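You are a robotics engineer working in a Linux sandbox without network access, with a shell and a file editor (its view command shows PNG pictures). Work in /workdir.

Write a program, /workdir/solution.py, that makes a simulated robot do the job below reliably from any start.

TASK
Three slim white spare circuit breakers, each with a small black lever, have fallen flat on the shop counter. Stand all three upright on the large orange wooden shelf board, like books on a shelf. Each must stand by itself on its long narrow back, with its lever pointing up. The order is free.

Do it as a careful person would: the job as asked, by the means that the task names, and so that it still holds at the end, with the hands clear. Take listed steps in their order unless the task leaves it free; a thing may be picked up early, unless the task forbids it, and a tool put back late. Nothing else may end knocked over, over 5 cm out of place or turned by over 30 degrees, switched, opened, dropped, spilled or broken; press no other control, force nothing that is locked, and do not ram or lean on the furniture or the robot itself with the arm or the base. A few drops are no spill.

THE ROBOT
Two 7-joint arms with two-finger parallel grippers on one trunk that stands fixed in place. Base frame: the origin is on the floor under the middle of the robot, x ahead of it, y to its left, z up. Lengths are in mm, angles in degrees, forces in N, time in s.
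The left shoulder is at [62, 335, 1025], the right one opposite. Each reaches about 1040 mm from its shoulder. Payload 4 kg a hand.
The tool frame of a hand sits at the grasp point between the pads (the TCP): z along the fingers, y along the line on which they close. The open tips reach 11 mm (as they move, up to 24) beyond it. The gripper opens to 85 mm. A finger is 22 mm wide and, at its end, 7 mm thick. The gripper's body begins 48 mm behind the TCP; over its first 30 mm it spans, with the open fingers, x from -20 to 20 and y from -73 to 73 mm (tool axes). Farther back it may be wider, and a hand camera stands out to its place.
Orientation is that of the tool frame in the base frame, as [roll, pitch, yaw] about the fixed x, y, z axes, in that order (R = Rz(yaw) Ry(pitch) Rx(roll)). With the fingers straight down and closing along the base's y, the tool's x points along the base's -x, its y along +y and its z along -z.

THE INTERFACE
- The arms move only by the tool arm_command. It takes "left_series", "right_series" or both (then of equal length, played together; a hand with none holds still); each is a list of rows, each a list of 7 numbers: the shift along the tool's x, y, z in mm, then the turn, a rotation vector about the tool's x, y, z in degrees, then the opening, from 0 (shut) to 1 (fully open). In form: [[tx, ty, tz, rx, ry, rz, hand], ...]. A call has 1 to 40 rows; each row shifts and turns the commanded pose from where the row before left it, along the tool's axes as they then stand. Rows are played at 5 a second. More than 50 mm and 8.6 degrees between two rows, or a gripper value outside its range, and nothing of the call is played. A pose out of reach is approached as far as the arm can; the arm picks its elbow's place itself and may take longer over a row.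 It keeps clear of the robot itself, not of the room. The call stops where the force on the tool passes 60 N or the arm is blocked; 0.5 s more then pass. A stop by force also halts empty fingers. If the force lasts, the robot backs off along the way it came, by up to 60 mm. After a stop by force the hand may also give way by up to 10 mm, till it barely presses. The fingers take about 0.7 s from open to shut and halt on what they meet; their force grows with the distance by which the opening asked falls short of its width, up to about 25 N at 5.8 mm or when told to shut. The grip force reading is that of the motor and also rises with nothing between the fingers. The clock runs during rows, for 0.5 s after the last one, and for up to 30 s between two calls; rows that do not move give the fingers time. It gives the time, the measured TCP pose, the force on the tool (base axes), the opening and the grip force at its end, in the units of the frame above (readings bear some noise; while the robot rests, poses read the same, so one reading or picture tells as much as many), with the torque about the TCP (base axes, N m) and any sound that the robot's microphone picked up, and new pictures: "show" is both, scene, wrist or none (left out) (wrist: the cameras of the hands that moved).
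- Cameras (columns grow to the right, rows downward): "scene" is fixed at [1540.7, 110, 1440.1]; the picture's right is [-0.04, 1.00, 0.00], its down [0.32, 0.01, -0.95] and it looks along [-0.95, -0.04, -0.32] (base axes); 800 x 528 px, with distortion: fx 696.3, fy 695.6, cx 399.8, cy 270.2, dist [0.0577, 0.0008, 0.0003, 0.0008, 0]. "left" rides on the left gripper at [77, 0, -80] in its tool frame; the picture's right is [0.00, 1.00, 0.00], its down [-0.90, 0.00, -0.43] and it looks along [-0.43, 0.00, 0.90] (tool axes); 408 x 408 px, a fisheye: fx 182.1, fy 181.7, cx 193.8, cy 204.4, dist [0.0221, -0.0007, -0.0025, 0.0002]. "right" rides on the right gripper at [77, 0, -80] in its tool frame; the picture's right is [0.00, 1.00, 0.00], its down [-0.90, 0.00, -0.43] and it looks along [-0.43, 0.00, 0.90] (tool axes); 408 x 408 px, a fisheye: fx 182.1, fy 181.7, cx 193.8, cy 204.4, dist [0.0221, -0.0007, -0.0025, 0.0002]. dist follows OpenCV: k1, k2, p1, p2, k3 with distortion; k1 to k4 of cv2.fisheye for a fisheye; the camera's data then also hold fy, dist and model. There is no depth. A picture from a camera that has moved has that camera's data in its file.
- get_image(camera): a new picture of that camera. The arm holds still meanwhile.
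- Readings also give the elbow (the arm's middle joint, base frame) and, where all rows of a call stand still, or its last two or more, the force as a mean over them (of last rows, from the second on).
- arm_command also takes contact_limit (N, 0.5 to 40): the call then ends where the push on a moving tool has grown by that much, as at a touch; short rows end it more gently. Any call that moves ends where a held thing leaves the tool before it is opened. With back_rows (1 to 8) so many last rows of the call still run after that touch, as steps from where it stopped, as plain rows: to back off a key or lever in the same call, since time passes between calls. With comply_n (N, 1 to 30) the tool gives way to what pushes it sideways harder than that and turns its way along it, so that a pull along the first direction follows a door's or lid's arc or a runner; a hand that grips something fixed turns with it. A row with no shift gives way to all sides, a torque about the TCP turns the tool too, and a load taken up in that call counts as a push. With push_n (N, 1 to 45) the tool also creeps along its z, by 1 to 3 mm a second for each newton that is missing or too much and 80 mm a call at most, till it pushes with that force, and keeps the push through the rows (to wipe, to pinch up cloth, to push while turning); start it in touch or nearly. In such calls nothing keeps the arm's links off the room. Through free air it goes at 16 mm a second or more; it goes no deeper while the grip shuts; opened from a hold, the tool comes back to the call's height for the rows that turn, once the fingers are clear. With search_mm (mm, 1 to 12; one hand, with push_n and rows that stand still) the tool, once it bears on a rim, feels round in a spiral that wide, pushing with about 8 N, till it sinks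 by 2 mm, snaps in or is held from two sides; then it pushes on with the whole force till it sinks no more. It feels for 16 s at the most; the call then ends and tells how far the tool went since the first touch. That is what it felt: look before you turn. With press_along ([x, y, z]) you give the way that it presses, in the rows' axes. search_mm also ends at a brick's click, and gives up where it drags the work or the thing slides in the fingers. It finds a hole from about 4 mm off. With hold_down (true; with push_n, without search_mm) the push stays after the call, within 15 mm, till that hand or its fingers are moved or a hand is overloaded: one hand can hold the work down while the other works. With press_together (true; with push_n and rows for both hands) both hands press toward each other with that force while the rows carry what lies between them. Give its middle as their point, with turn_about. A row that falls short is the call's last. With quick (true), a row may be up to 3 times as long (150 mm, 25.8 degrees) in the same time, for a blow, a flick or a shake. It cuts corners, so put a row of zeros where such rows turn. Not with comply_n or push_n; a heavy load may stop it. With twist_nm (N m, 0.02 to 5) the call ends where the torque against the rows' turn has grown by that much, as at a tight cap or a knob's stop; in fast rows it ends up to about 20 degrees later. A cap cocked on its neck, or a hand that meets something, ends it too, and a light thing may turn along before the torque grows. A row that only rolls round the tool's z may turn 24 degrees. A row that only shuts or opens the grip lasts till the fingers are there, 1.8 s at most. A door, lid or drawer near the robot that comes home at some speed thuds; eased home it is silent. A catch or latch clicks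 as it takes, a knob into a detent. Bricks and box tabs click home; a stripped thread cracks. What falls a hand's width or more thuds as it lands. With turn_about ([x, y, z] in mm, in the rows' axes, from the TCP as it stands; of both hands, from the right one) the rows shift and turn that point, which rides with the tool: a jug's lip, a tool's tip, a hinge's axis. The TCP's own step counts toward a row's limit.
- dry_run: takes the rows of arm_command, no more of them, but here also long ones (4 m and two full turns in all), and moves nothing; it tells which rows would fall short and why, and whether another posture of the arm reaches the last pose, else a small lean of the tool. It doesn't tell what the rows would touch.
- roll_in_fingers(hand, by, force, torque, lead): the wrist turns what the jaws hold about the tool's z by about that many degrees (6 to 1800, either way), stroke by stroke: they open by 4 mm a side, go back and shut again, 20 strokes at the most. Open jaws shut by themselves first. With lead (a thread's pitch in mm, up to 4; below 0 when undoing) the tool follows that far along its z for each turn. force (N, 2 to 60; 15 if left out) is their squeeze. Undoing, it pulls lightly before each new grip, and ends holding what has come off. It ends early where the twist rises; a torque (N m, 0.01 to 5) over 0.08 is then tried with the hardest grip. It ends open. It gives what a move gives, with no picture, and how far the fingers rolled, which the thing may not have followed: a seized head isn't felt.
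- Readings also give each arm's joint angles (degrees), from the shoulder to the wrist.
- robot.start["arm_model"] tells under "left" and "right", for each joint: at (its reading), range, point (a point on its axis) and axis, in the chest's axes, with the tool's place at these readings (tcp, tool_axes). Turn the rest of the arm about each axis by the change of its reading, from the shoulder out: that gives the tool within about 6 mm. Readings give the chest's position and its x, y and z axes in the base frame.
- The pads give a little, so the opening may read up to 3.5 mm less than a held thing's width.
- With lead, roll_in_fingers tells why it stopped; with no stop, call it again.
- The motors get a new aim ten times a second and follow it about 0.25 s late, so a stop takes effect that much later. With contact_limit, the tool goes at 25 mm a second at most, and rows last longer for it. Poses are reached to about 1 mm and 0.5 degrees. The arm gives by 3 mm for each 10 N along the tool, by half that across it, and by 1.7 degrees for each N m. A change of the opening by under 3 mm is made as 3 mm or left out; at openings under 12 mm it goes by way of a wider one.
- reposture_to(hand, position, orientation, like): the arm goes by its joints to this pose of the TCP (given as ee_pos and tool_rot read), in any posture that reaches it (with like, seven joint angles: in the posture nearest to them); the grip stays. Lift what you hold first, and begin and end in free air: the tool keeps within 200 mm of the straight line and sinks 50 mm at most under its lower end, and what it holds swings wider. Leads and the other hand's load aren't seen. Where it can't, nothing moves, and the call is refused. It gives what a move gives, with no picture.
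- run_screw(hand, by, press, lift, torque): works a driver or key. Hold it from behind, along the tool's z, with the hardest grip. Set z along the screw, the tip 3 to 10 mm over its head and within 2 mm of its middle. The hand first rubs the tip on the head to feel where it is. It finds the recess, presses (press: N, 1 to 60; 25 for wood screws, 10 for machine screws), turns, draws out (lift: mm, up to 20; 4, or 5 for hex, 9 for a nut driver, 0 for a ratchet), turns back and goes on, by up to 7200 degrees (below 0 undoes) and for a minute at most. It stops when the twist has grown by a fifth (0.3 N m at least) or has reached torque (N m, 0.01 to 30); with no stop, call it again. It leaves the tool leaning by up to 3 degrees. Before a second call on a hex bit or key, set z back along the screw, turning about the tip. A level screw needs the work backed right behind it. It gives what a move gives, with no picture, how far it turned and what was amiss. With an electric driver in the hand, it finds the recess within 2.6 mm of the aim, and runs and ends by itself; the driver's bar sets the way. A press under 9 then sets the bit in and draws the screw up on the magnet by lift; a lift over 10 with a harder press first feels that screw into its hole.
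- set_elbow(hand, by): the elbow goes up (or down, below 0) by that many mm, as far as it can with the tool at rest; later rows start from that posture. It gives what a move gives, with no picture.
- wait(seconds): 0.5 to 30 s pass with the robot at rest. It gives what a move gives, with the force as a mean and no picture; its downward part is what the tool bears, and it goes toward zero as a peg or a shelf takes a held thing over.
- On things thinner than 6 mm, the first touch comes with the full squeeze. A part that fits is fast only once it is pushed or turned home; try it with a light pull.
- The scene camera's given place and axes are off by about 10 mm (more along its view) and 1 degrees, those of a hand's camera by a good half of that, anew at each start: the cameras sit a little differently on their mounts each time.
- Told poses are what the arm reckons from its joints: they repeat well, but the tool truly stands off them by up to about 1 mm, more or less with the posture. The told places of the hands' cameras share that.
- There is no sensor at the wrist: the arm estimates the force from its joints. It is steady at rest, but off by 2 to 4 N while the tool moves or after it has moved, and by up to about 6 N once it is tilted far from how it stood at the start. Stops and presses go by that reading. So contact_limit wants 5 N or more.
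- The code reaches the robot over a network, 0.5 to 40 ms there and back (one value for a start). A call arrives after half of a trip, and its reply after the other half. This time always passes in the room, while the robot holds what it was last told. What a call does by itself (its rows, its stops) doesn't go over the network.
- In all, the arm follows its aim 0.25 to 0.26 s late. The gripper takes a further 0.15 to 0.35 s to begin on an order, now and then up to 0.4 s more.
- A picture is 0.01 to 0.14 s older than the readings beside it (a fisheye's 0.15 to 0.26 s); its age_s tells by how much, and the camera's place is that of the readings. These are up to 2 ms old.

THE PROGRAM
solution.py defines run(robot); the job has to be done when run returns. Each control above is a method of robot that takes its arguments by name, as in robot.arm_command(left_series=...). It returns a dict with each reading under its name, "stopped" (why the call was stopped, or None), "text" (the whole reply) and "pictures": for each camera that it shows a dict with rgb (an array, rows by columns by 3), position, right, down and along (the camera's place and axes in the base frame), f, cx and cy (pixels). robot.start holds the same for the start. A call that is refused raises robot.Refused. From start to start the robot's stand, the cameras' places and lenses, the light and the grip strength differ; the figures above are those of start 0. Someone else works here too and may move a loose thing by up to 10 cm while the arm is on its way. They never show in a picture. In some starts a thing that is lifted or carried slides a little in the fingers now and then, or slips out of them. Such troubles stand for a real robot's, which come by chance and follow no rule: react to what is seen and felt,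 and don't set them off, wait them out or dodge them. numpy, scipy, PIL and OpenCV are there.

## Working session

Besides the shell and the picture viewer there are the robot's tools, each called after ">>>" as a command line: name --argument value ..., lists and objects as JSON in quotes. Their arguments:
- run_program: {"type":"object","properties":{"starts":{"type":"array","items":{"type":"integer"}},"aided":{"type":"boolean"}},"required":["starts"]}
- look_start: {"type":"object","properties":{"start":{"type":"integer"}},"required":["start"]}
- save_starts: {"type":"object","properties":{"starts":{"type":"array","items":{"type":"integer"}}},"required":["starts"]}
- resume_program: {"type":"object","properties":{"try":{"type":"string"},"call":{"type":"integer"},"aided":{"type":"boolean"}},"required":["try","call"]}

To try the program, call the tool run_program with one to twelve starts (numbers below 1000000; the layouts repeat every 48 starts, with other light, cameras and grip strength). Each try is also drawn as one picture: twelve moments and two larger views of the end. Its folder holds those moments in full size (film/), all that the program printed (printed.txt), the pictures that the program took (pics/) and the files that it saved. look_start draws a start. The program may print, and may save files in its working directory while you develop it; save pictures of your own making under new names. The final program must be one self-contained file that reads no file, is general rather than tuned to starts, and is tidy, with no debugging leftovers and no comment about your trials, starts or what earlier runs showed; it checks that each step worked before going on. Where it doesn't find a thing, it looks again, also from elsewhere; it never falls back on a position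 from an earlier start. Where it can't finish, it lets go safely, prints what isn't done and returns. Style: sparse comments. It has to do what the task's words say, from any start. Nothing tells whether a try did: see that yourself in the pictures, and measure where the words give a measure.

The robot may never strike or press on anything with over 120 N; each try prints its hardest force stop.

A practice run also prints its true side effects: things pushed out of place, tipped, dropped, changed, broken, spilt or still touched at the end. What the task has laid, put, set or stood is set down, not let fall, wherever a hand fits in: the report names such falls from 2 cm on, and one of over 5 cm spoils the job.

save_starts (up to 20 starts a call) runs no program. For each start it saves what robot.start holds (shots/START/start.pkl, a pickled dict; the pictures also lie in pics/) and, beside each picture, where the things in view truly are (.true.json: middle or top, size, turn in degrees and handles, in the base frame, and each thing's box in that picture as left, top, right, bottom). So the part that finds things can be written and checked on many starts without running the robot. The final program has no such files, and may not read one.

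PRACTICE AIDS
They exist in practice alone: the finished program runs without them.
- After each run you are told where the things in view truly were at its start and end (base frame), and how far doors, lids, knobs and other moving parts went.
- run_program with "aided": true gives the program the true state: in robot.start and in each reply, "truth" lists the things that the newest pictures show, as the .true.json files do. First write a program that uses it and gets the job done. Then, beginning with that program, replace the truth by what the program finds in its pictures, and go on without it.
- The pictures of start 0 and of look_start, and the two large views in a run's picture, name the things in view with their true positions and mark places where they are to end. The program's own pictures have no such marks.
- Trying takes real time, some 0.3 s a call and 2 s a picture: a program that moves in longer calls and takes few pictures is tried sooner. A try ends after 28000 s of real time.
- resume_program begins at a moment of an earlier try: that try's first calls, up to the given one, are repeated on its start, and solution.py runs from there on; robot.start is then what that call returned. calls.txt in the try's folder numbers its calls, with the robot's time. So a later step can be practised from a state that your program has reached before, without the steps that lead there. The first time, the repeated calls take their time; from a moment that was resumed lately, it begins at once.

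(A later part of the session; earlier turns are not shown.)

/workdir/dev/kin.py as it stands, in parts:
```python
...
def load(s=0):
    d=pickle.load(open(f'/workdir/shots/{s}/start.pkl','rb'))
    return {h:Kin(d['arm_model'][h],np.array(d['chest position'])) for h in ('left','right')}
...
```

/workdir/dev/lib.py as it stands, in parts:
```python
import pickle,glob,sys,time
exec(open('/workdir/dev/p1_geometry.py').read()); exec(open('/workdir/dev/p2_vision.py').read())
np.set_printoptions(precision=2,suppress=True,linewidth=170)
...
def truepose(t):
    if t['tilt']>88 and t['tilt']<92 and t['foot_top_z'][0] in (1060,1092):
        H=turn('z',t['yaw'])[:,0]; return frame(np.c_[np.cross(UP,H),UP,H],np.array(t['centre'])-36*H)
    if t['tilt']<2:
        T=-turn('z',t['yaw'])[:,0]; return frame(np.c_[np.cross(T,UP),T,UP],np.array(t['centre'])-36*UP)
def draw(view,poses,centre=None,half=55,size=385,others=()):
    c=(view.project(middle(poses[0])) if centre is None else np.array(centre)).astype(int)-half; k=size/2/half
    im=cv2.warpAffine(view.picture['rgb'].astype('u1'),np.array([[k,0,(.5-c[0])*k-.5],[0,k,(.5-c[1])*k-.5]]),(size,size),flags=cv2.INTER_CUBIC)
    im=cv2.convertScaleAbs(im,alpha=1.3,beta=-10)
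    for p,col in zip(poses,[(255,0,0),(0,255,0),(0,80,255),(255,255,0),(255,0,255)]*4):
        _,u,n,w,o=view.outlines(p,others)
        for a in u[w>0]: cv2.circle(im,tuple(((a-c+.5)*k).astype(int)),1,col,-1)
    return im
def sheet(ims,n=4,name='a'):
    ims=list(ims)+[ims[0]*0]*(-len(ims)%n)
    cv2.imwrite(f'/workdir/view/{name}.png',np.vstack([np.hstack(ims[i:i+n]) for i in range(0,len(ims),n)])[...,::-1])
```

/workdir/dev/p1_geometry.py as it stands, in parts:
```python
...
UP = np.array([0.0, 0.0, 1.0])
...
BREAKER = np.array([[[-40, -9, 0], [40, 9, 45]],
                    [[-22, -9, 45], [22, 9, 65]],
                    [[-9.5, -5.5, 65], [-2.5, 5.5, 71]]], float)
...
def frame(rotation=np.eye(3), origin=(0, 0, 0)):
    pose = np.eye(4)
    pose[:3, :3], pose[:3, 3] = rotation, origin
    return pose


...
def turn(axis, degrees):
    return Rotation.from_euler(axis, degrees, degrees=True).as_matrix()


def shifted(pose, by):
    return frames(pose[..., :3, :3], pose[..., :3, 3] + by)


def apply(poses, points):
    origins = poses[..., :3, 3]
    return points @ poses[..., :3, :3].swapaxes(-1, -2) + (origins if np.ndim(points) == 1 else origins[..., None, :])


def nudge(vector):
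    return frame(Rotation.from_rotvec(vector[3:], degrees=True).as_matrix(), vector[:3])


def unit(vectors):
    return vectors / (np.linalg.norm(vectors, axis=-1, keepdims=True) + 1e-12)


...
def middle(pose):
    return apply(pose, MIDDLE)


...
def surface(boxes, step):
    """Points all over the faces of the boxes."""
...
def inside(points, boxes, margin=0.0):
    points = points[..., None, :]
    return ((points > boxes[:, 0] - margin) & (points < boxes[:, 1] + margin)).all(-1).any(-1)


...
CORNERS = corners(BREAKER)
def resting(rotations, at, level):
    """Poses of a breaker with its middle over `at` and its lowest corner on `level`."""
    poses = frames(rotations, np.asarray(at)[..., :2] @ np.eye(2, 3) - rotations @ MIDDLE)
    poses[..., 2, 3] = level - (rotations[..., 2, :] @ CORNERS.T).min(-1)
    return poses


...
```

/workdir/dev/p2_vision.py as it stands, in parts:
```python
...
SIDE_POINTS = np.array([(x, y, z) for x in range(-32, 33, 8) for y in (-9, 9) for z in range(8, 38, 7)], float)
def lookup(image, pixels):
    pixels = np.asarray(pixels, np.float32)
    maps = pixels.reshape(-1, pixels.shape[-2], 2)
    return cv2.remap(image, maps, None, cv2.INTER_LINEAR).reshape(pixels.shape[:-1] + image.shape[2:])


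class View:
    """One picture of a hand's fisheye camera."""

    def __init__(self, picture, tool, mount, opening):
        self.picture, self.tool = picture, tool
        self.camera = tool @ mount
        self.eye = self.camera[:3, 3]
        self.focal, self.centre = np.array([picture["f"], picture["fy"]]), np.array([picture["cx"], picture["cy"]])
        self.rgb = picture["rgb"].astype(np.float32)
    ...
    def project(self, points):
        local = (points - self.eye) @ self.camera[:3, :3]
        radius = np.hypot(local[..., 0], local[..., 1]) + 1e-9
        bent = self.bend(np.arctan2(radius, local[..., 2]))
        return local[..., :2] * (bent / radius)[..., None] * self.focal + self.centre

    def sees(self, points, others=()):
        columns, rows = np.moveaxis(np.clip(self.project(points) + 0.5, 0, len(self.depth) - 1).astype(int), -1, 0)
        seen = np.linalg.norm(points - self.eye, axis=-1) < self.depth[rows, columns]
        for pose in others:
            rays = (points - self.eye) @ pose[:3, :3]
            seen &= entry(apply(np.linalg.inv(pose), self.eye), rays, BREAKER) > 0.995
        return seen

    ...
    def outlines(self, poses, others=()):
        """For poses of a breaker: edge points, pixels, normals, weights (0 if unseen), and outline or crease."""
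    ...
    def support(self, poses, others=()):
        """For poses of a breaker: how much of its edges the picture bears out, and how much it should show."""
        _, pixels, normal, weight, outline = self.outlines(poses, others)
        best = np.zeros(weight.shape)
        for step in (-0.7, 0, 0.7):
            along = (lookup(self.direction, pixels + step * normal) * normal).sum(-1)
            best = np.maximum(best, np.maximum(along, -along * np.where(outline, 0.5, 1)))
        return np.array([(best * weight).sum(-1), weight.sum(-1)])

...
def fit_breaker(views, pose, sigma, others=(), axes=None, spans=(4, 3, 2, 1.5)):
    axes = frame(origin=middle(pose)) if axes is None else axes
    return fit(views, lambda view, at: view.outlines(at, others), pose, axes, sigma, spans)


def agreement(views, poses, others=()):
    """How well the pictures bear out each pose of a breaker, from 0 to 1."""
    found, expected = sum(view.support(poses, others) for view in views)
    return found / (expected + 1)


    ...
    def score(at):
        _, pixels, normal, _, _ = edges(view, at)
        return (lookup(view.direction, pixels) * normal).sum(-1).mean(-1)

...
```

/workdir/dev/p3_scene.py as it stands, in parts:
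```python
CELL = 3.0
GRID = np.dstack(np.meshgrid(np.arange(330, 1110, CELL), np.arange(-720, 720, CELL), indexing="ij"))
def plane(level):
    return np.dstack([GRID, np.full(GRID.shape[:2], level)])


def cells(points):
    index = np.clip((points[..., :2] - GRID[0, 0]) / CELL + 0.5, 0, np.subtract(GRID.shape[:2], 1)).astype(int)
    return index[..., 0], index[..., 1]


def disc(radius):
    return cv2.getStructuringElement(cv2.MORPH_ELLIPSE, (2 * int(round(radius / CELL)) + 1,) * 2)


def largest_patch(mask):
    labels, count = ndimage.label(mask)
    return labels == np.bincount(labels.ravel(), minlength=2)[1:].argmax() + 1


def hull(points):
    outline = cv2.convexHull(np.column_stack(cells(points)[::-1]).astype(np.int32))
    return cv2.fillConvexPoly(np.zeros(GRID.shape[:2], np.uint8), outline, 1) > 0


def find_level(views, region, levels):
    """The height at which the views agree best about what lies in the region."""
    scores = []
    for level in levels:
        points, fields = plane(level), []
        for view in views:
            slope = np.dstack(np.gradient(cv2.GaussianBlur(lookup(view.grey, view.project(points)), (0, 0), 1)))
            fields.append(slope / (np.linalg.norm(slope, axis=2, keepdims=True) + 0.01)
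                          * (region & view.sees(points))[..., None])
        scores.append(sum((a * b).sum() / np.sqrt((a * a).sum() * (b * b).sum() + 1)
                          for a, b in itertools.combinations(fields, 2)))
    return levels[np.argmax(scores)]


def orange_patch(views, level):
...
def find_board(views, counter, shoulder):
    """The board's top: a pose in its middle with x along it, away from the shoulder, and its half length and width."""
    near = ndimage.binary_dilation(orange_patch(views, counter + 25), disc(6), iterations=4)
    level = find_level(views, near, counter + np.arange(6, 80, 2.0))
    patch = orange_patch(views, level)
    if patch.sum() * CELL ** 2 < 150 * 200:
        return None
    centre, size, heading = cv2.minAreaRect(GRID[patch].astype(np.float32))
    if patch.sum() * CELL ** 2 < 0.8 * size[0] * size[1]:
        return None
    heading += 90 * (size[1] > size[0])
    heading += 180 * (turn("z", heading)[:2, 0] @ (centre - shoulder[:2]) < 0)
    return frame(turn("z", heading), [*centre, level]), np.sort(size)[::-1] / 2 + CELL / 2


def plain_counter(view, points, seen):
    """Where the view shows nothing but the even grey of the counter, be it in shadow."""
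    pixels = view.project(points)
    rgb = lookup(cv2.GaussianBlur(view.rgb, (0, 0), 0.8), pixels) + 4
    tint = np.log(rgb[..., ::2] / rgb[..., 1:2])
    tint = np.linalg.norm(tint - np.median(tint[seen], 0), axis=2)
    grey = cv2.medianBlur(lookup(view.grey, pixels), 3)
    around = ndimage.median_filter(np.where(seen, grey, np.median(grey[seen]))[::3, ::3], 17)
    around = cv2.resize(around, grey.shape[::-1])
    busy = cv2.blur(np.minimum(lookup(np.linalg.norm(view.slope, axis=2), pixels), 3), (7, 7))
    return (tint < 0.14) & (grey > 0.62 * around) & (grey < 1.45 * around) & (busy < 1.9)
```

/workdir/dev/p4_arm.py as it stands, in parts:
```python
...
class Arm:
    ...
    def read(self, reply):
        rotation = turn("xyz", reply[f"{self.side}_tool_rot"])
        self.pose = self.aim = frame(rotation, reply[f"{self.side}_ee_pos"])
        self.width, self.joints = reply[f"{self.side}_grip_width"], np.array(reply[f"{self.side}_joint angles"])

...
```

```bash
cd /workdir; python3 - <<'E'
p='/workdir/dev/p3_scene.py'; s=open(p).read()
s=s.replace('''def find_level(views, region, levels):
    """The height at which the views agree best about what lies in the region."""''','''def find_level(views, images, region, levels):
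    """The height at which the views' images agree best about what lies in the region."""''')
s=s.replace('''        for view in views:
            slope = np.dstack(np.gradient(cv2.GaussianBlur(lookup(view.grey, view.project(points)), (0, 0), 1)))''','''        for view, image in zip(views, images):
            slope = np.dstack(np.gradient(cv2.GaussianBlur(lookup(image, view.project(points)), (0, 0), 1)))''')
s=s.replace('''    level = find_level(views, near, counter + np.arange(6, 80, 2.0))
''','''    warmth = [(view.rgb[..., 0] - view.rgb[..., 2]) / (view.rgb[..., ::2].sum(2) + 20) for view in views]
    level = find_level(views, warmth, near, counter + np.arange(6, 80, 4.0))
    level = find_level(views, [view.grey for view in views], near, level + np.arange(-3, 7.1))
''')
s=s.replace("np.sort(size)[::-1] / 2 + CELL / 2","np.sort(size)[::-1] / 2")
a=s.index('def plain_counter')
s=s[:a]+'''def find_counter(views, below):
    """Roughly the counter's height, from what lies on it ahead of the robot."""
    ahead = (np.abs(GRID - [690, 0]) < [210, 400]).all(2)
    board = ndimage.binary_dilation(orange_patch(views, below - 160), disc(6), iterations=6)
    return find_level(views, [view.grey for view in views], ahead & ~board, below - np.arange(60, 330, 6.0))


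def clutter_in(view, level, breakers):
    """Which cells the view shows, and which of them hold something other than the counter's even grey."""
    points = plane(level)
    pixels, seen = view.project(points), view.sees(points)
    rgb = lookup(cv2.GaussianBlur(view.rgb, (0, 0), 0.8), pixels) + 4
    tint = np.log(rgb[..., ::2] / rgb[..., 1:2])
    tinted = np.linalg.norm(tint - np.median(tint[seen], 0), axis=2) > 0.16
    grey = lookup(view.grey, pixels)
    around = ndimage.median_filter(np.where(seen, grey, np.median(grey[seen]))[::3, ::3], 17)
    stark = np.abs(np.log((grey + 0.01) / cv2.resize(around + 0.01, grey.shape[::-1]))) > 0.45
    busy = cv2.blur(np.minimum(lookup(np.linalg.norm(view.slope, axis=2), pixels), 3), (7, 7)) > 1.9
    odd = stark | ndimage.binary_erosion(ndimage.binary_fill_holes(busy), disc(6))
    hidden = ~view.sees(points, breakers) & seen
    beside = ndimage.binary_dilation(hidden, disc(6), iterations=3)
    return seen & ~hidden, tinted | (odd & ~beside)


class Ground:
    """The counter, the board and the loose things around them, as a map of heights."""

    def __init__(self, counter, board, half):
        self.counter, self.board, self.half = counter, board, half
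        self.seen = np.zeros(GRID.shape[:2], bool)
        self.things = self.seen.copy()

    def inset(self, points):
        """How far the points lie within the board's outline."""
        return (self.half - np.abs(apply(np.linalg.inv(self.board), points)[..., :2])).min(-1)

    def level(self, points):
        return np.where(self.inset(points) > 0, self.board[2, 3], self.counter)

    def update(self, views, breakers):
        points = plane(self.counter)
        nearest = np.full(GRID.shape[:2], 640.0)
        for view in views:
            seen, things = clutter_in(view, self.counter, breakers)
            distance = np.linalg.norm(points - view.eye, axis=2)
            use = seen & (distance < nearest) & ~(self.seen & (distance > 500))
            self.things[use], nearest[use] = things[use], distance[use]
        self.seen |= nearest < 640
        inset = self.inset(points)
        under = np.any([self.things & False] + [hull(apply(pose, CORNERS)) for pose in breakers], 0)
        bare = (self.seen & ~self.things) | under
        top = hull(GRID[largest_patch(ndimage.binary_opening(bare, disc(9)))])
        self.off = ~top & (inset < 0)
        things = self.things & self.seen & ~under & (inset < -12)
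        things = ndimage.binary_fill_holes(things | (inset >= -12) & False) & top
        labels, count = ndimage.label(things)
        things &= (np.bincount(labels.ravel()) > 14)[labels]
        # One view gives no height, so a thing is taken to be taller the broader it is.
        depth = ndimage.distance_transform_edt(things) * CELL
        self.clutter = 8.0 * things
        for radius, height in ((12, 12), (20, 22), (27, 36), (45, 90), (60, 140)):
            if depth.max() > radius:
                self.clutter[things & (ndimage.distance_transform_edt(depth <= radius) * CELL < radius + 12)] = height

    def relief(self, breakers):
        heights = np.where(self.inset(plane(0)) > -CELL, self.board[2, 3], self.counter + self.clutter)
        for pose in breakers:
            points = apply(pose, FINE_SURFACE)
            np.maximum.at(heights, cells(points), points[:, 2])
        return ndimage.grey_dilation(heights, footprint=disc(CELL))


FINE_SURFACE = surface(BREAKER, 1.5)
SIDEWAYS = turn("x", 90)
OTHER_WAY = frame(turn("z", 180))


def all_round(rotations, step, span=360):
    yaws = turn("z", np.arange(0, span, step)[:, None])
    return (yaws[:, None] @ np.reshape(rotations, (-1, 3, 3))).reshape(-1, 3, 3)


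FLAT = all_round(SIDEWAYS, 10)
STEADY = np.vstack([FLAT, all_round(np.eye(3), 10, 180), all_round(turn("y", 90), 10)])
LEANING = all_round(turn("xy", [(a, 0) for a in (-62, -40, -20, 20, 40, 62)] + [(0, b) for b in (-40, -20, 20, 40)]
                         + list(itertools.product((-20, 20), repeat=2))) @ SIDEWAYS, 12)


def candidates(view, rotations, spots):
    """The best matching pose of a breaker round each spot, with its score."""
    ways = np.arange(16) * np.pi / 8
    along = np.moveaxis(view.direction @ np.array([np.cos(ways), np.sin(ways)], np.float32), -1, 0)
    response = np.array([cv2.dilate(np.maximum(a, -0.5 * a), np.ones((3, 3))) * (view.depth > 999) for a in along])
    shifts = np.array(list(itertools.product(np.arange(-30, 31, 4.0), repeat=2))) @ np.eye(2, 3)
    strides = np.array([1, response.shape[2]])
    found = []
    for spot in spots:
        poses = resting(rotations, spot, spot[2])
        _, pixels, normal, weight, _ = view.outlines(poses)
        way = np.round(np.arctan2(normal[..., 1], normal[..., 0]) * 8 / np.pi).astype(int) % 16
        index = way * response[0].size + pixels.round().astype(int) @ strides
        centre = spot + 15 * UP
        offsets = (view.project(centre + shifts) - view.project(centre)).round().astype(int) @ strides
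        scores = np.array([w[w > 0] @ response.take(i[w > 0, None] + offsets, mode="clip") / (w.sum() + 4)
                           for w, i in zip(weight, index)])
        for best in np.argsort(-scores.max(1))[:2]:
            found.append((scores[best].max(), shifted(poses[best], shifts[scores[best].argmax()])))
    return found


def lean(pose):
    return np.degrees(np.arccos(min(np.abs(pose[2, :3]).max(), 1)))


def plumbed(pose):
    """The pose turned about its middle till its most upright axis is plumb."""
    axis = np.abs(pose[2, :3]).argmax()
    swing = unit(np.cross(pose[:3, axis] * np.sign(pose[2, axis]), UP)) * lean(pose)
    about = frame(origin=middle(pose))
    return about @ nudge(np.r_[0, 0, 0, swing]) @ np.linalg.inv(about) @ pose


def lever_shade(views, pose):
    points = apply(pose, np.array([(x, y, 69.0) for x in (-8, -6, -4) for y in (-3, 0, 3)]))
    return sum(lookup(view.grey, view.project(points)).mean() * view.sees(points).all()
               / np.linalg.norm(points[0] - view.eye) ** 2 for view in views)


def refine(views, pose, others, slack=8):
    """Fits a breaker near the pose: steady on one of its faces, unless the pictures show that it leans."""
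    steady = fit_breaker(views, plumbed(pose), [slack, slack, 5, 0, 0, 8], others)
    leaning = fit_breaker(views, pose if lean(pose) > 1 else steady, [slack, slack, 5, 8, 8, 8], others)
    gain = agreement(views, leaning, others) - agreement(views, steady, others)
    best = leaning if gain > 0.03 and lean(leaning) > 4 else steady
    return min((best, best @ OTHER_WAY), key=lambda way: lever_shade(views, way))


def looks_white(views, pose, others):
    """Whether the broad sides that are in view are smooth, light and of little colour."""
    good = []
    for view in views:
        eye = apply(np.linalg.inv(pose), view.eye)
        points = apply(pose, SIDE_POINTS[unit(eye - SIDE_POINTS)[:, 1] * SIDE_POINTS[:, 1] > 9 * 0.35])
        points = points[view.sees(points, others)]
        if len(points) > 5:
            pixels = view.project(points)
            red, _, blue = lookup(view.rgb, pixels).T
            smooth = np.linalg.norm(lookup(view.slope, pixels), axis=1) < 2.5
            good += list(smooth & (blue > 0.55 * red) & (lookup(view.grey, pixels) > 0.35))
    return not good or np.mean(good) > 0.7


def overlap(a, b):
    return inside(apply(np.linalg.inv(a) @ b, FINE_SURFACE[::7]), BREAKER, -4).mean() > 0.02


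def is_there(views, pose, others):
    found, expected = np.array([view.support(pose, others) for view in views]).T
    clear = expected > 0.6 * expected.max()
    return (expected.max() > 12 and found[clear].sum() / expected[clear].sum() > 0.6
            and looks_white(views, pose, others) and not any(overlap(pose, other) for other in others))
'''
open(p,'w').write(s)
E
cat > dev/t7.py <<'E'
exec(open('dev/lib.py').read()); exec(open('dev/p3_scene.py').read())
D=pickle.load(open('dev/data8.pkl','rb')); ims=[]
for s in D:
    L=D[s]['log']; V=[View(e['pic'],e['tool'],D[s][e['side']],e['width']) for e in L[2:]]; t0=time.time()
    c=find_counter(V,1247); b,half=find_board(V,c,np.array([62,-335,1025])); G=Ground(c,b,half)
    tb=[t for t in L[2]['truth'] if 'board' in t['name']][0]
    B=list({tuple(t['centre']):truepose(t) for e in L for t in e['truth'] if 'breaker' in t['name']}.values())
    t1=time.time()
    spots=GRID[10::20,10::20].reshape(-1,2)@np.eye(2,3); spots[:,2]=G.level(spots)
    C=[]
    for v in V[1:]:
        C+=candidates(v,FLAT,spots[v.sees(spots)&(np.linalg.norm(spots-v.eye,axis=1)<520)])
    C.sort(key=lambda c:-c[0]); t2=time.time()
    tr=[];fa=[]
    for sc,P in C[:25]:
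        Q=refine(V,P,[]); d=min(np.linalg.norm(middle(Q)-middle(b_)) for b_ in B)
        (tr if d<8 else fa).append((round(sc,2),round(float(agreement(V,Q)),2),int(is_there(V,Q,[])),int(looks_white(V,Q,[])),round(lean(Q)),round(d)))
    t3=time.time(); G.counter=1060; G.update(V,B); t4=time.time()
    print(s,c,b[:3,3]-tb['centre']-[0,0,8],half,'t %.1f %.1f %.1f %.1f'%(t1-t0,t2-t1,t3-t2,t4-t3),'true',len(tr),np.min(tr,0),np.max(tr,0),'\n    false',np.array(sorted(fa,key=lambda f:-f[1])[:3]).tolist())
    H=G.relief(B)-1060; im=cv2.applyColorMap((np.sqrt(H.clip(0,140)/140)*255).astype('u1'),cv2.COLORMAP_JET)[...,::-1].copy(); im[G.off]//=3; im[~G.seen]//=2
    ims.append(im[::-1,::-1])
sheet(ims,3)
E
python3 dev/t7.py
```

```text
0 1067.0 [0.35 2.36 1.  ] [196.32 123.92] t 5.9 1.9 0.7 0.8 true 14 [0.6 0.7 1.  1.  0.  0. ] [0.83 0.78 1.   1.   0.   1.  ] 
    false [[0.62, 0.64, 0.0, 0.0, 5.0, 279.0], [0.61, 0.63, 0.0, 0.0, 0.0, 282.0], [0.65, 0.62, 1.0, 1.0, 0.0, 258.0]]
1 1067.0 [ 3.01  4.41 -4.  ] [199.93 124.45] t 4.4 1.4 0.6 0.6 true 13 [0.61 0.68 1.   1.   0.   1.  ] [0.82 0.78 1.   1.   0.   2.  ] 
    false [[0.69, 0.67, 1.0, 1.0, 0.0, 250.0], [0.69, 0.63, 1.0, 1.0, 0.0, 240.0], [0.64, 0.6, 1.0, 1.0, 0.0, 255.0]]
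2 1061.0 [ 0.84  0.71 -1.  ] [196.47 125.03] t 5.2 1.4 0.6 0.6 true 21 [0.61 0.67 1.   1.   0.   2.  ] [ 0.83  0.8   1.    1.   10.    8.  ] 
    false [[0.64, 0.64, 1.0, 1.0, 0.0, 264.0], [0.65, 0.61, 0.0, 0.0, 0.0, 258.0], [0.61, 0.53, 0.0, 1.0, 0.0, 193.0]]
3 1067.0 [ 1.39  1.11 -1.  ] [196.06 124.89] t 4.4 1.3 0.6 0.7 true 18 [0.64 0.73 1.   1.   0.   1.  ] [0.82 0.8  1.   1.   0.   3.  ] 
    false [[0.69, 0.68, 0.0, 0.0, 0.0, 254.0], [0.71, 0.66, 0.0, 0.0, 8.0, 240.0], [0.66, 0.62, 0.0, 0.0, 0.0, 332.0]]
4 1067.0 [ 0.64 -0.03  1.  ] [195.51 124.45] t 4.6 1.7 0.6 0.6 true 14 [0.61 0.67 1.   1.   0.   2.  ] [0.8  0.74 1.   1.   0.   2.  ] 
    false [[0.61, 0.64, 1.0, 1.0, 11.0, 8.0], [0.6, 0.64, 1.0, 1.0, 11.0, 8.0], [0.6, 0.64, 1.0, 1.0, 11.0, 8.0]]
5 1067.0 [0.67 4.24 0.  ] [198.   124.24] t 5.0 1.5 0.6 0.7 true 14 [0.63 0.74 1.   1.   0.   1.  ] [0.83 0.77 1.   1.   0.   3.  ] 
    false [[0.69, 0.64, 0.0, 0.0, 0.0, 367.0], [0.7, 0.63, 1.0, 1.0, 0.0, 253.0], [0.67, 0.63, 0.0, 0.0, 0.0, 326.0]]
6 1067.0 [1.78 2.43 1.  ] [196.47 124.26] t 4.9 1.3 0.6 0.7 true 15 [0.55 0.68 1.   1.   0.   2.  ] [ 0.8   0.84  1.    1.   15.    8.  ] 
    false [[0.64, 0.63, 1.0, 1.0, 0.0, 10.0], [0.59, 0.63, 1.0, 1.0, 0.0, 10.0], [0.59, 0.63, 1.0, 1.0, 0.0, 10.0]]
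7 1067.0 [-0.28  1.22  1.  ] [194.9  123.79] t 5.0 1.5 0.7 0.7 true 20 [0.64 0.74 1.   1.   0.   1.  ] [0.8  0.76 1.   1.   0.   2.  ] 
    false [[0.7, 0.62, 1.0, 1.0, 0.0, 251.0], [0.67, 0.61, 0.0, 0.0, 0.0, 334.0], [0.64, 0.61, 0.0, 0.0, 0.0, 279.0]]
8 1061.0 [ 2.66  1.67 -2.  ] [198.24 125.96] t 4.9 1.6 0.6 0.7 true 12 [0.63 0.7  1.   1.   0.   3.  ] [0.82 0.77 1.   1.   0.   4.  ] 
    false [[0.65, 0.65, 1.0, 1.0, 0.0, 265.0], [0.64, 0.64, 1.0, 1.0, 0.0, 256.0], [0.62, 0.64, 1.0, 1.0, 0.0, 264.0]]
9 1067.0 [0.98 2.81 0.  ] [197.92 124.3 ] t 4.9 1.5 0.6 0.7 true 13 [0.62 0.73 1.   1.   0.   1.  ] [0.82 0.79 1.   1.   0.   2.  ] 
    false [[0.7, 0.63, 1.0, 1.0, 0.0, 255.0], [0.68, 0.63, 1.0, 1.0, 0.0, 256.0], [0.65, 0.62, 1.0, 1.0, 0.0, 258.0]]
10 1061.0 [ 1.36  1.03 -2.  ] [197.05 125.22] t 5.0 1.4 0.6 0.7 true 22 [0.61 0.71 1.   1.   0.   2.  ] [0.82 0.76 1.   1.   9.   7.  ] 
    false [[0.67, 0.66, 1.0, 1.0, 0.0, 270.0], [0.67, 0.62, 0.0, 0.0, 0.0, 270.0], [0.62, 0.61, 1.0, 1.0, 19.0, 197.0]]
11 1067.0 [0.51 1.38 1.  ] [195.7  123.56] t 5.0 1.5 0.6 0.7 true 19 [0.64 0.73 1.   1.   0.   1.  ] [0.81 0.76 1.   1.   0.   4.  ] 
    false [[0.7, 0.63, 0.0, 0.0, 0.0, 260.0], [0.65, 0.61, 0.0, 0.0, 0.0, 332.0], [0.68, 0.6, 0.0, 0.0, 0.0, 262.0]]
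```

View /workdir/view/a.png

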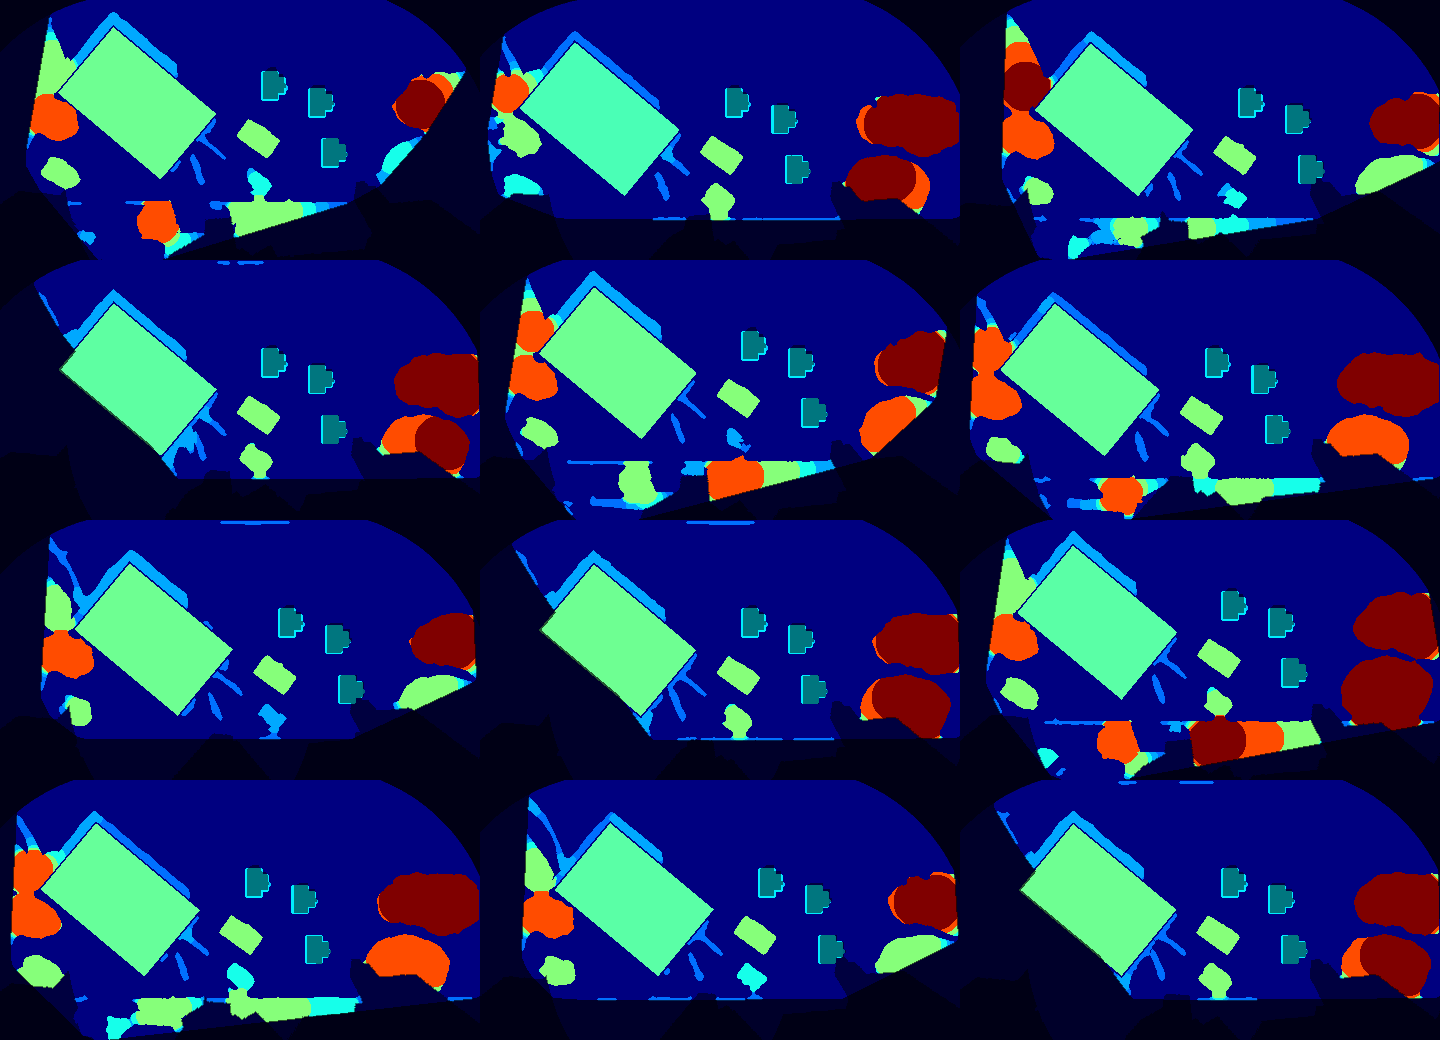

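```bash
cd /workdir; python3 - <<'E'
p='/workdir/dev/p2_vision.py'; s=open(p).read()
s=s.replace('''            along = (lookup(self.direction, pixels + step * normal) * normal).sum(-1)
            best = np.maximum(best, np.maximum(along, -along * np.where(outline, 0.5, 1)))
''','''            best = np.maximum(best, edge_match(lookup(self.direction, pixels + step * normal), normal, outline))
''')
s=s.replace('''class View:''','''def edge_match(direction, normal, outline=True):
    """How well the picture's slope suits an edge; an outline should be brighter on the side of its normal."""
    along = (direction * normal).sum(-1)
    across = np.abs(direction[..., 0] * normal[..., 1] - direction[..., 1] * normal[..., 0])
    return np.maximum(along, -along * np.where(outline, 0.6, 1)) - across


class View:''')
open(p,'w').write(s)
p='/workdir/dev/p3_scene.py'; s=open(p).read()
s=s.replace('''    along = np.moveaxis(view.direction @ np.array([np.cos(ways), np.sin(ways)], np.float32), -1, 0)
    response = np.array([cv2.dilate(np.maximum(a, -0.5 * a), np.ones((3, 3))) * (view.depth > 999) for a in along])
''','''    response = np.array([cv2.dilate(edge_match(view.direction, normal), np.ones((3, 3))) * (view.depth > 999)
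                         for normal in np.column_stack([np.cos(ways), np.sin(ways)])], np.float32)
''')
s=s.replace('''    for level in levels:
        points, fields = plane(level), []
        for view, image in zip(views, images):
            slope = np.dstack(np.gradient(cv2.GaussianBlur(lookup(image, view.project(points)), (0, 0), 1)))
            fields.append(slope / (np.linalg.norm(slope, axis=2, keepdims=True) + 0.01)
                          * (region & view.sees(points))[..., None])
''','''    for level in levels:
        fields = [edges_at(view, image, level)[region] for view, image in zip(views, images)]
''')
s=s.replace('''def find_level(''','''def edges_at(view, image, level):
    """The slope's direction in the image, laid out on the map at this height."""
    points = plane(level)
    slope = np.dstack(np.gradient(cv2.GaussianBlur(lookup(image, view.project(points)), (0, 0), 1)))
    return slope / (np.linalg.norm(slope, axis=2, keepdims=True) + 0.01) * view.sees(points)[..., None]


def find_level(''')
s=s.replace('''def clutter_in(''','''def beyond_edge(views, level):
    """The cells between the robot and the counter's near edge, the longest straight line across its front."""
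    fields, best = np.array([edges_at(view, view.grey, level) for view in views]), (0, GRID[..., 0] < 0)
    for heading in np.arange(-15, 15.1, 0.5):
        normal = turn("z", heading)[:2, 0]
        line = (GRID @ normal / CELL).astype(int)
        votes = np.bincount(line.ravel(), edge_match(fields, normal, False).sum(0).ravel())[:int(650 / CELL)]
        best = max(best, (votes.max(), line <= votes.argmax() + 2), key=lambda found: found[0])
    return best[1]


def clutter_in(''')
s=s.replace('''    odd = stark | ndimage.binary_erosion(ndimage.binary_fill_holes(busy), disc(6))
''','''    odd = stark | ndimage.binary_erosion(ndimage.binary_closing(busy, disc(12)), disc(6))
''').replace('(7, 7)) > 1.9','(7, 7)) > 1.7')
s=s.replace('''    def __init__(self, counter, board, half):
        self.counter, self.board, self.half = counter, board, half
''','''    def __init__(self, counter, off, board, half):
        self.counter, self.off, self.board, self.half = counter, off, board, half
''')
a=s.index('        inset = self.inset(points)\n'); b=s.index('        labels, count = ndimage.label(things)')
s=s[:a]+'''        things = ndimage.binary_fill_holes(self.things & ~self.off & (self.inset(points) < -12))
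        for pose in breakers:
            things &= ~hull(apply(pose, CORNERS))
'''+s[b:]
s=s.replace("((12, 12), (20, 22), (27, 36), (45, 90), (60, 140))","((12, 32), (42, 70), (60, 140))")
s=s.replace("axis=1) < 2.5","axis=1) < 1.8")
open(p,'w').write(s)
p='/workdir/dev/t7.py'; s=open(p).read()
s=s.replace("G=Ground(c,b,half)","G=Ground(c,beyond_edge(V,1061),b,half)").replace("sorted(fa,key=lambda f:-f[1])[:3]","sorted([f for f in fa if f[-1]>30],key=lambda f:-f[1])[:3]")
s=s.replace("print(s,c,b[:3,3]-tb['centre']-[0,0,8],half,'t %.1f %.1f %.1f %.1f'%(t1-t0,t2-t1,t3-t2,t4-t3),","print(s,GRID[G.off][:,0].max(),").replace("'\\n    false'","'false'")
open(p,'w').write(s)
E
python3 dev/t7.py
```

```text
0 510.0 true 14 [0.46 0.56 0.   1.   0.   0.  ] [0.75 0.68 1.   1.   0.   1.  ] false [[0.48, 0.38, 0.0, 0.0, 0.0, 244.0], [0.47, 0.36, 0.0, 0.0, 0.0, 284.0], [0.46, 0.36, 0.0, 0.0, 0.0, 318.0]]
1 465.0 true 13 [0.48 0.55 0.   1.   0.   1.  ] [0.75 0.67 1.   1.   0.   2.  ] false [[0.52, 0.43, 0.0, 1.0, 0.0, 250.0], [0.48, 0.43, 0.0, 1.0, 0.0, 181.0], [0.5, 0.37, 0.0, 0.0, 0.0, 331.0]]
2 468.0 true 18 [0.5  0.48 0.   1.   0.   2.  ] [ 0.76  0.7   1.    1.   10.    8.  ] false [[0.5, 0.39, 0.0, 1.0, 0.0, 185.0], [0.5, 0.39, 0.0, 0.0, 0.0, 266.0], [0.49, 0.38, 0.0, 0.0, 0.0, 276.0]]
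3 462.0 true 17 [0.51 0.59 0.   1.   0.   1.  ] [0.74 0.72 1.   1.   0.   3.  ] false [[0.53, 0.48, 0.0, 0.0, 0.0, 256.0], [0.52, 0.48, 0.0, 1.0, 0.0, 179.0], [0.53, 0.45, 0.0, 0.0, 8.0, 240.0]]
4 513.0 true 13 [0.46 0.52 0.   1.   0.   2.  ] [0.75 0.64 1.   1.   0.   2.  ] false [[0.46, 0.42, 0.0, 1.0, 0.0, 250.0], [0.47, 0.38, 0.0, 1.0, 0.0, 250.0], [0.47, 0.38, 0.0, 0.0, 0.0, 319.0]]
5 459.0 true 14 [0.5  0.62 1.   1.   0.   1.  ] [0.76 0.67 1.   1.   0.   3.  ] false [[0.51, 0.39, 0.0, 0.0, 0.0, 326.0], [0.5, 0.39, 0.0, 0.0, 0.0, 330.0], [0.49, 0.39, 0.0, 1.0, 0.0, 177.0]]
6 474.0 true 15 [0.42 0.52 0.   1.   0.   2.  ] [ 0.72  0.74  1.    1.   15.    8.  ] false [[0.5, 0.4, 0.0, 0.0, 0.0, 257.0], [0.47, 0.35, 0.0, 1.0, 0.0, 252.0], [0.45, 0.35, 0.0, 0.0, 0.0, 286.0]]
7 462.0 true 22 [0.49 0.61 1.   1.   0.   1.  ] [0.69 0.66 1.   1.   0.   2.  ] false [[0.51, 0.46, 0.0, 1.0, 0.0, 175.0], [0.51, 0.41, 0.0, 0.0, 9.0, 339.0], [0.5, 0.37, 0.0, 0.0, 0.0, 252.0]]
8 513.0 true 14 [0.49 0.57 0.   1.   0.   3.  ] [0.74 0.66 1.   1.   0.   4.  ] false [[0.47, 0.42, 0.0, 1.0, 0.0, 263.0], [0.49, 0.39, 0.0, 0.0, 0.0, 328.0], [0.49, 0.38, 0.0, 0.0, 0.0, 327.0]]
9 462.0 true 13 [0.49 0.57 0.   1.   0.   1.  ] [0.75 0.68 1.   1.   0.   2.  ] false [[0.56, 0.5, 0.0, 1.0, 0.0, 205.0], [0.5, 0.5, 0.0, 1.0, 0.0, 206.0], [0.56, 0.46, 0.0, 1.0, 0.0, 247.0]]
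10 468.0 true 21 [0.49 0.55 0.   1.   0.   2.  ] [0.75 0.65 1.   1.   9.   7.  ] false [[0.53, 0.48, 0.0, 1.0, 19.0, 197.0], [0.53, 0.41, 0.0, 0.0, 0.0, 269.0], [0.51, 0.41, 0.0, 0.0, 0.0, 254.0]]
11 456.0 true 19 [0.5  0.58 0.   1.   0.   1.  ] [0.73 0.67 1.   1.   0.   4.  ] false [[0.5, 0.52, 0.0, 1.0, 22.0, 187.0], [0.55, 0.42, 0.0, 1.0, 0.0, 261.0], [0.5, 0.41, 0.0, 0.0, 0.0, 332.0]]
```

View /workdir/view/a.png

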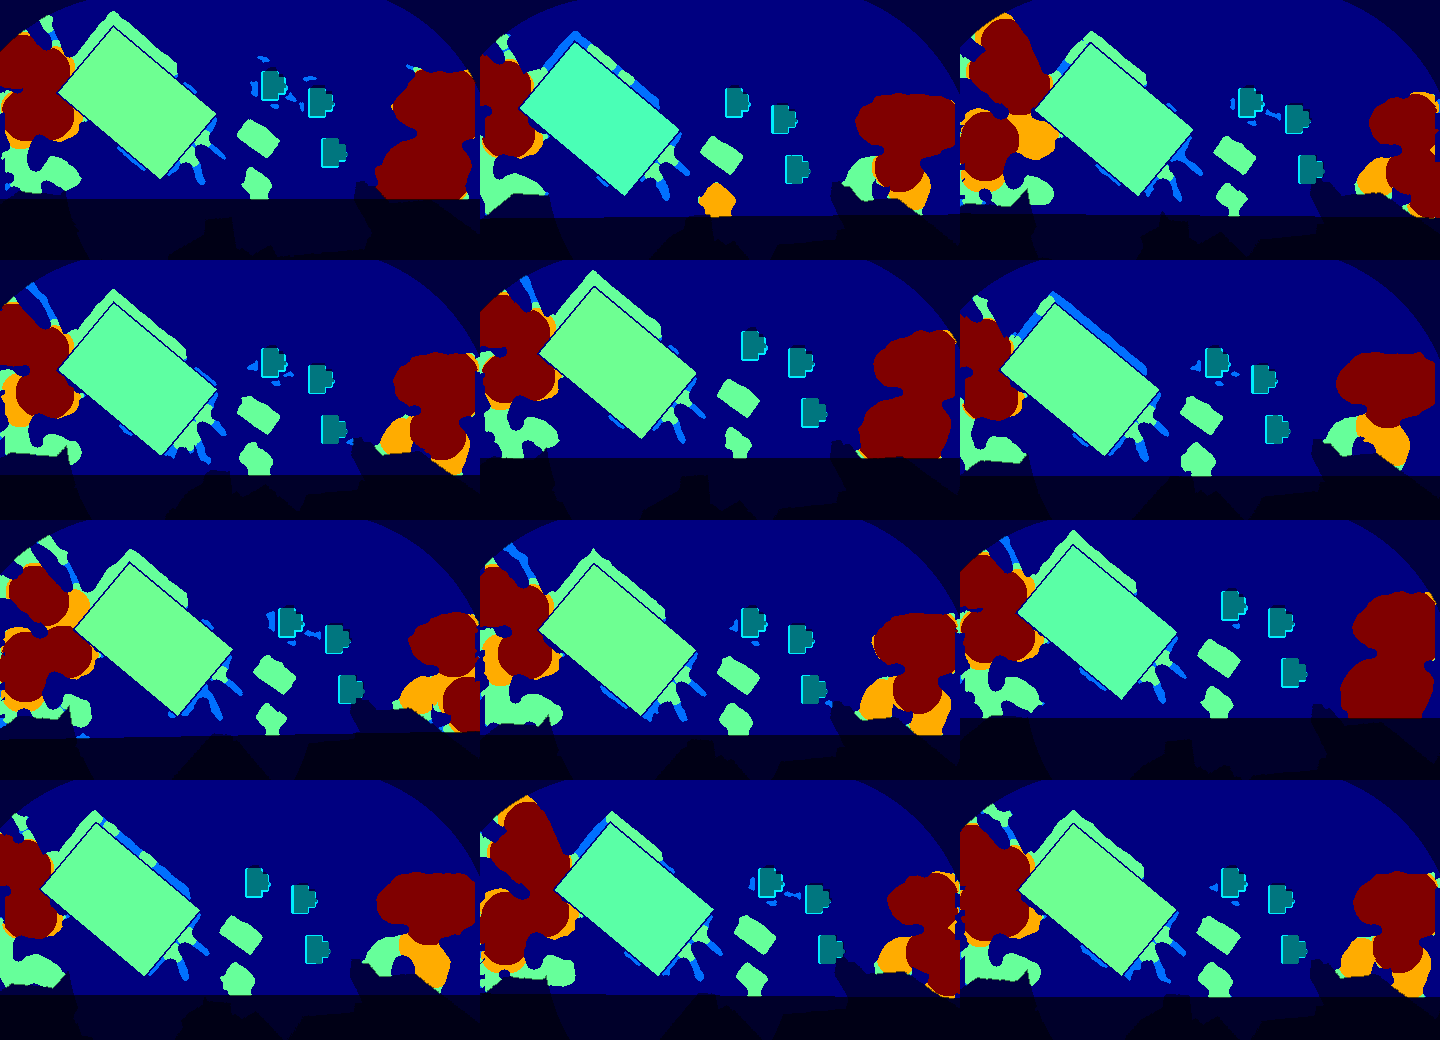

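```bash
cd /workdir; cat > dev/t8.py <<'E'
exec(open('dev/lib.py').read()); exec(open('dev/p3_scene.py').read())
D=pickle.load(open('dev/data8.pkl','rb')); ims=[]
for s in (1,3,7,9,10,11):
    L=D[s]['log']; V=[View(e['pic'],e['tool'],D[s][e['side']],e['width']) for e in L[2:]]
    tb=[t for t in L[2]['truth'] if 'board' in t['name']][0]
    G=Ground(1060,None,frame(turn('z',50),np.array(tb['centre'])+[0,0,8]),np.array([195,125]))
    B=list({tuple(t['centre']):truepose(t) for e in L for t in e['truth'] if 'breaker' in t['name']}.values())
    spots=GRID[10::20,10::20].reshape(-1,2)@np.eye(2,3); spots[:,2]=G.level(spots)
    C=[]
    for v in V:
        C+=[(*c,v) for c in candidates(v,STEADY,spots[v.sees(spots)&(np.linalg.norm(spots-v.eye,axis=1)<480)])]
    C.sort(key=lambda c:-c[0]); R=[]
    for sc,P,v in C[:60]:
        Q=refine([v],P,[]); d=min(np.linalg.norm(middle(Q)-middle(b_)) for b_ in B)
        R.append((float(agreement([v],Q)),sc,d,looks_white([v],Q,[]),float(agreement(V,Q)),Q,v))
    F=sorted([r for r in R if r[2]>12],key=lambda r:-r[0])
    print(s,'true',np.round(sorted({round(r[0],2) for r in R if r[2]<6}),2),'false',np.array([r[:5] for r in F[:4]],float).round(2).tolist())
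    for r in F[:4]: ims.append(draw(r[6],[r[5]],half=45,size=260))
sheet(ims,6)
E
python3 dev/t8.py
```

```text
1 true [0.53 0.62 0.75] false [[0.71, 0.55, 22.21, 1.0, 0.45], [0.68, 0.68, 14.38, 1.0, 0.49], [0.66, 0.55, 25.34, 1.0, 0.43], [0.65, 0.63, 29.45, 1.0, 0.42]]
3 true [0.56 0.57 0.61 0.69 0.7  0.78] false [[0.62, 0.48, 16.7, 1.0, 0.42], [0.56, 0.52, 166.1, 1.0, 0.56], [0.51, 0.54, 14.33, 1.0, 0.45], [0.48, 0.54, 259.22, 0.0, 0.48]]
7 true [0.57 0.63 0.7  0.76] false [[0.59, 0.53, 17.92, 1.0, 0.43], [0.5, 0.45, 163.84, 1.0, 0.5], [0.47, 0.46, 165.69, 1.0, 0.47], [0.47, 0.51, 177.01, 1.0, 0.44]]
9 true [0.58 0.62 0.66 0.75] false [[0.72, 0.57, 23.68, 1.0, 0.46], [0.68, 0.55, 25.46, 1.0, 0.44], [0.67, 0.65, 23.77, 1.0, 0.44], [0.65, 0.63, 17.6, 1.0, 0.46]]
10 true [0.55 0.61 0.65 0.71] false [[0.68, 0.63, 17.26, 1.0, 0.48], [0.68, 0.53, 16.74, 1.0, 0.48], [0.63, 0.49, 33.43, 1.0, 0.39], [0.62, 0.61, 33.82, 1.0, 0.39]]
11 true [0.57 0.6  0.67 0.77] false [[0.61, 0.52, 23.85, 1.0, 0.39], [0.6, 0.51, 24.84, 1.0, 0.39], [0.54, 0.5, 231.19, 1.0, 0.35], [0.51, 0.47, 165.17, 1.0, 0.51]]
```

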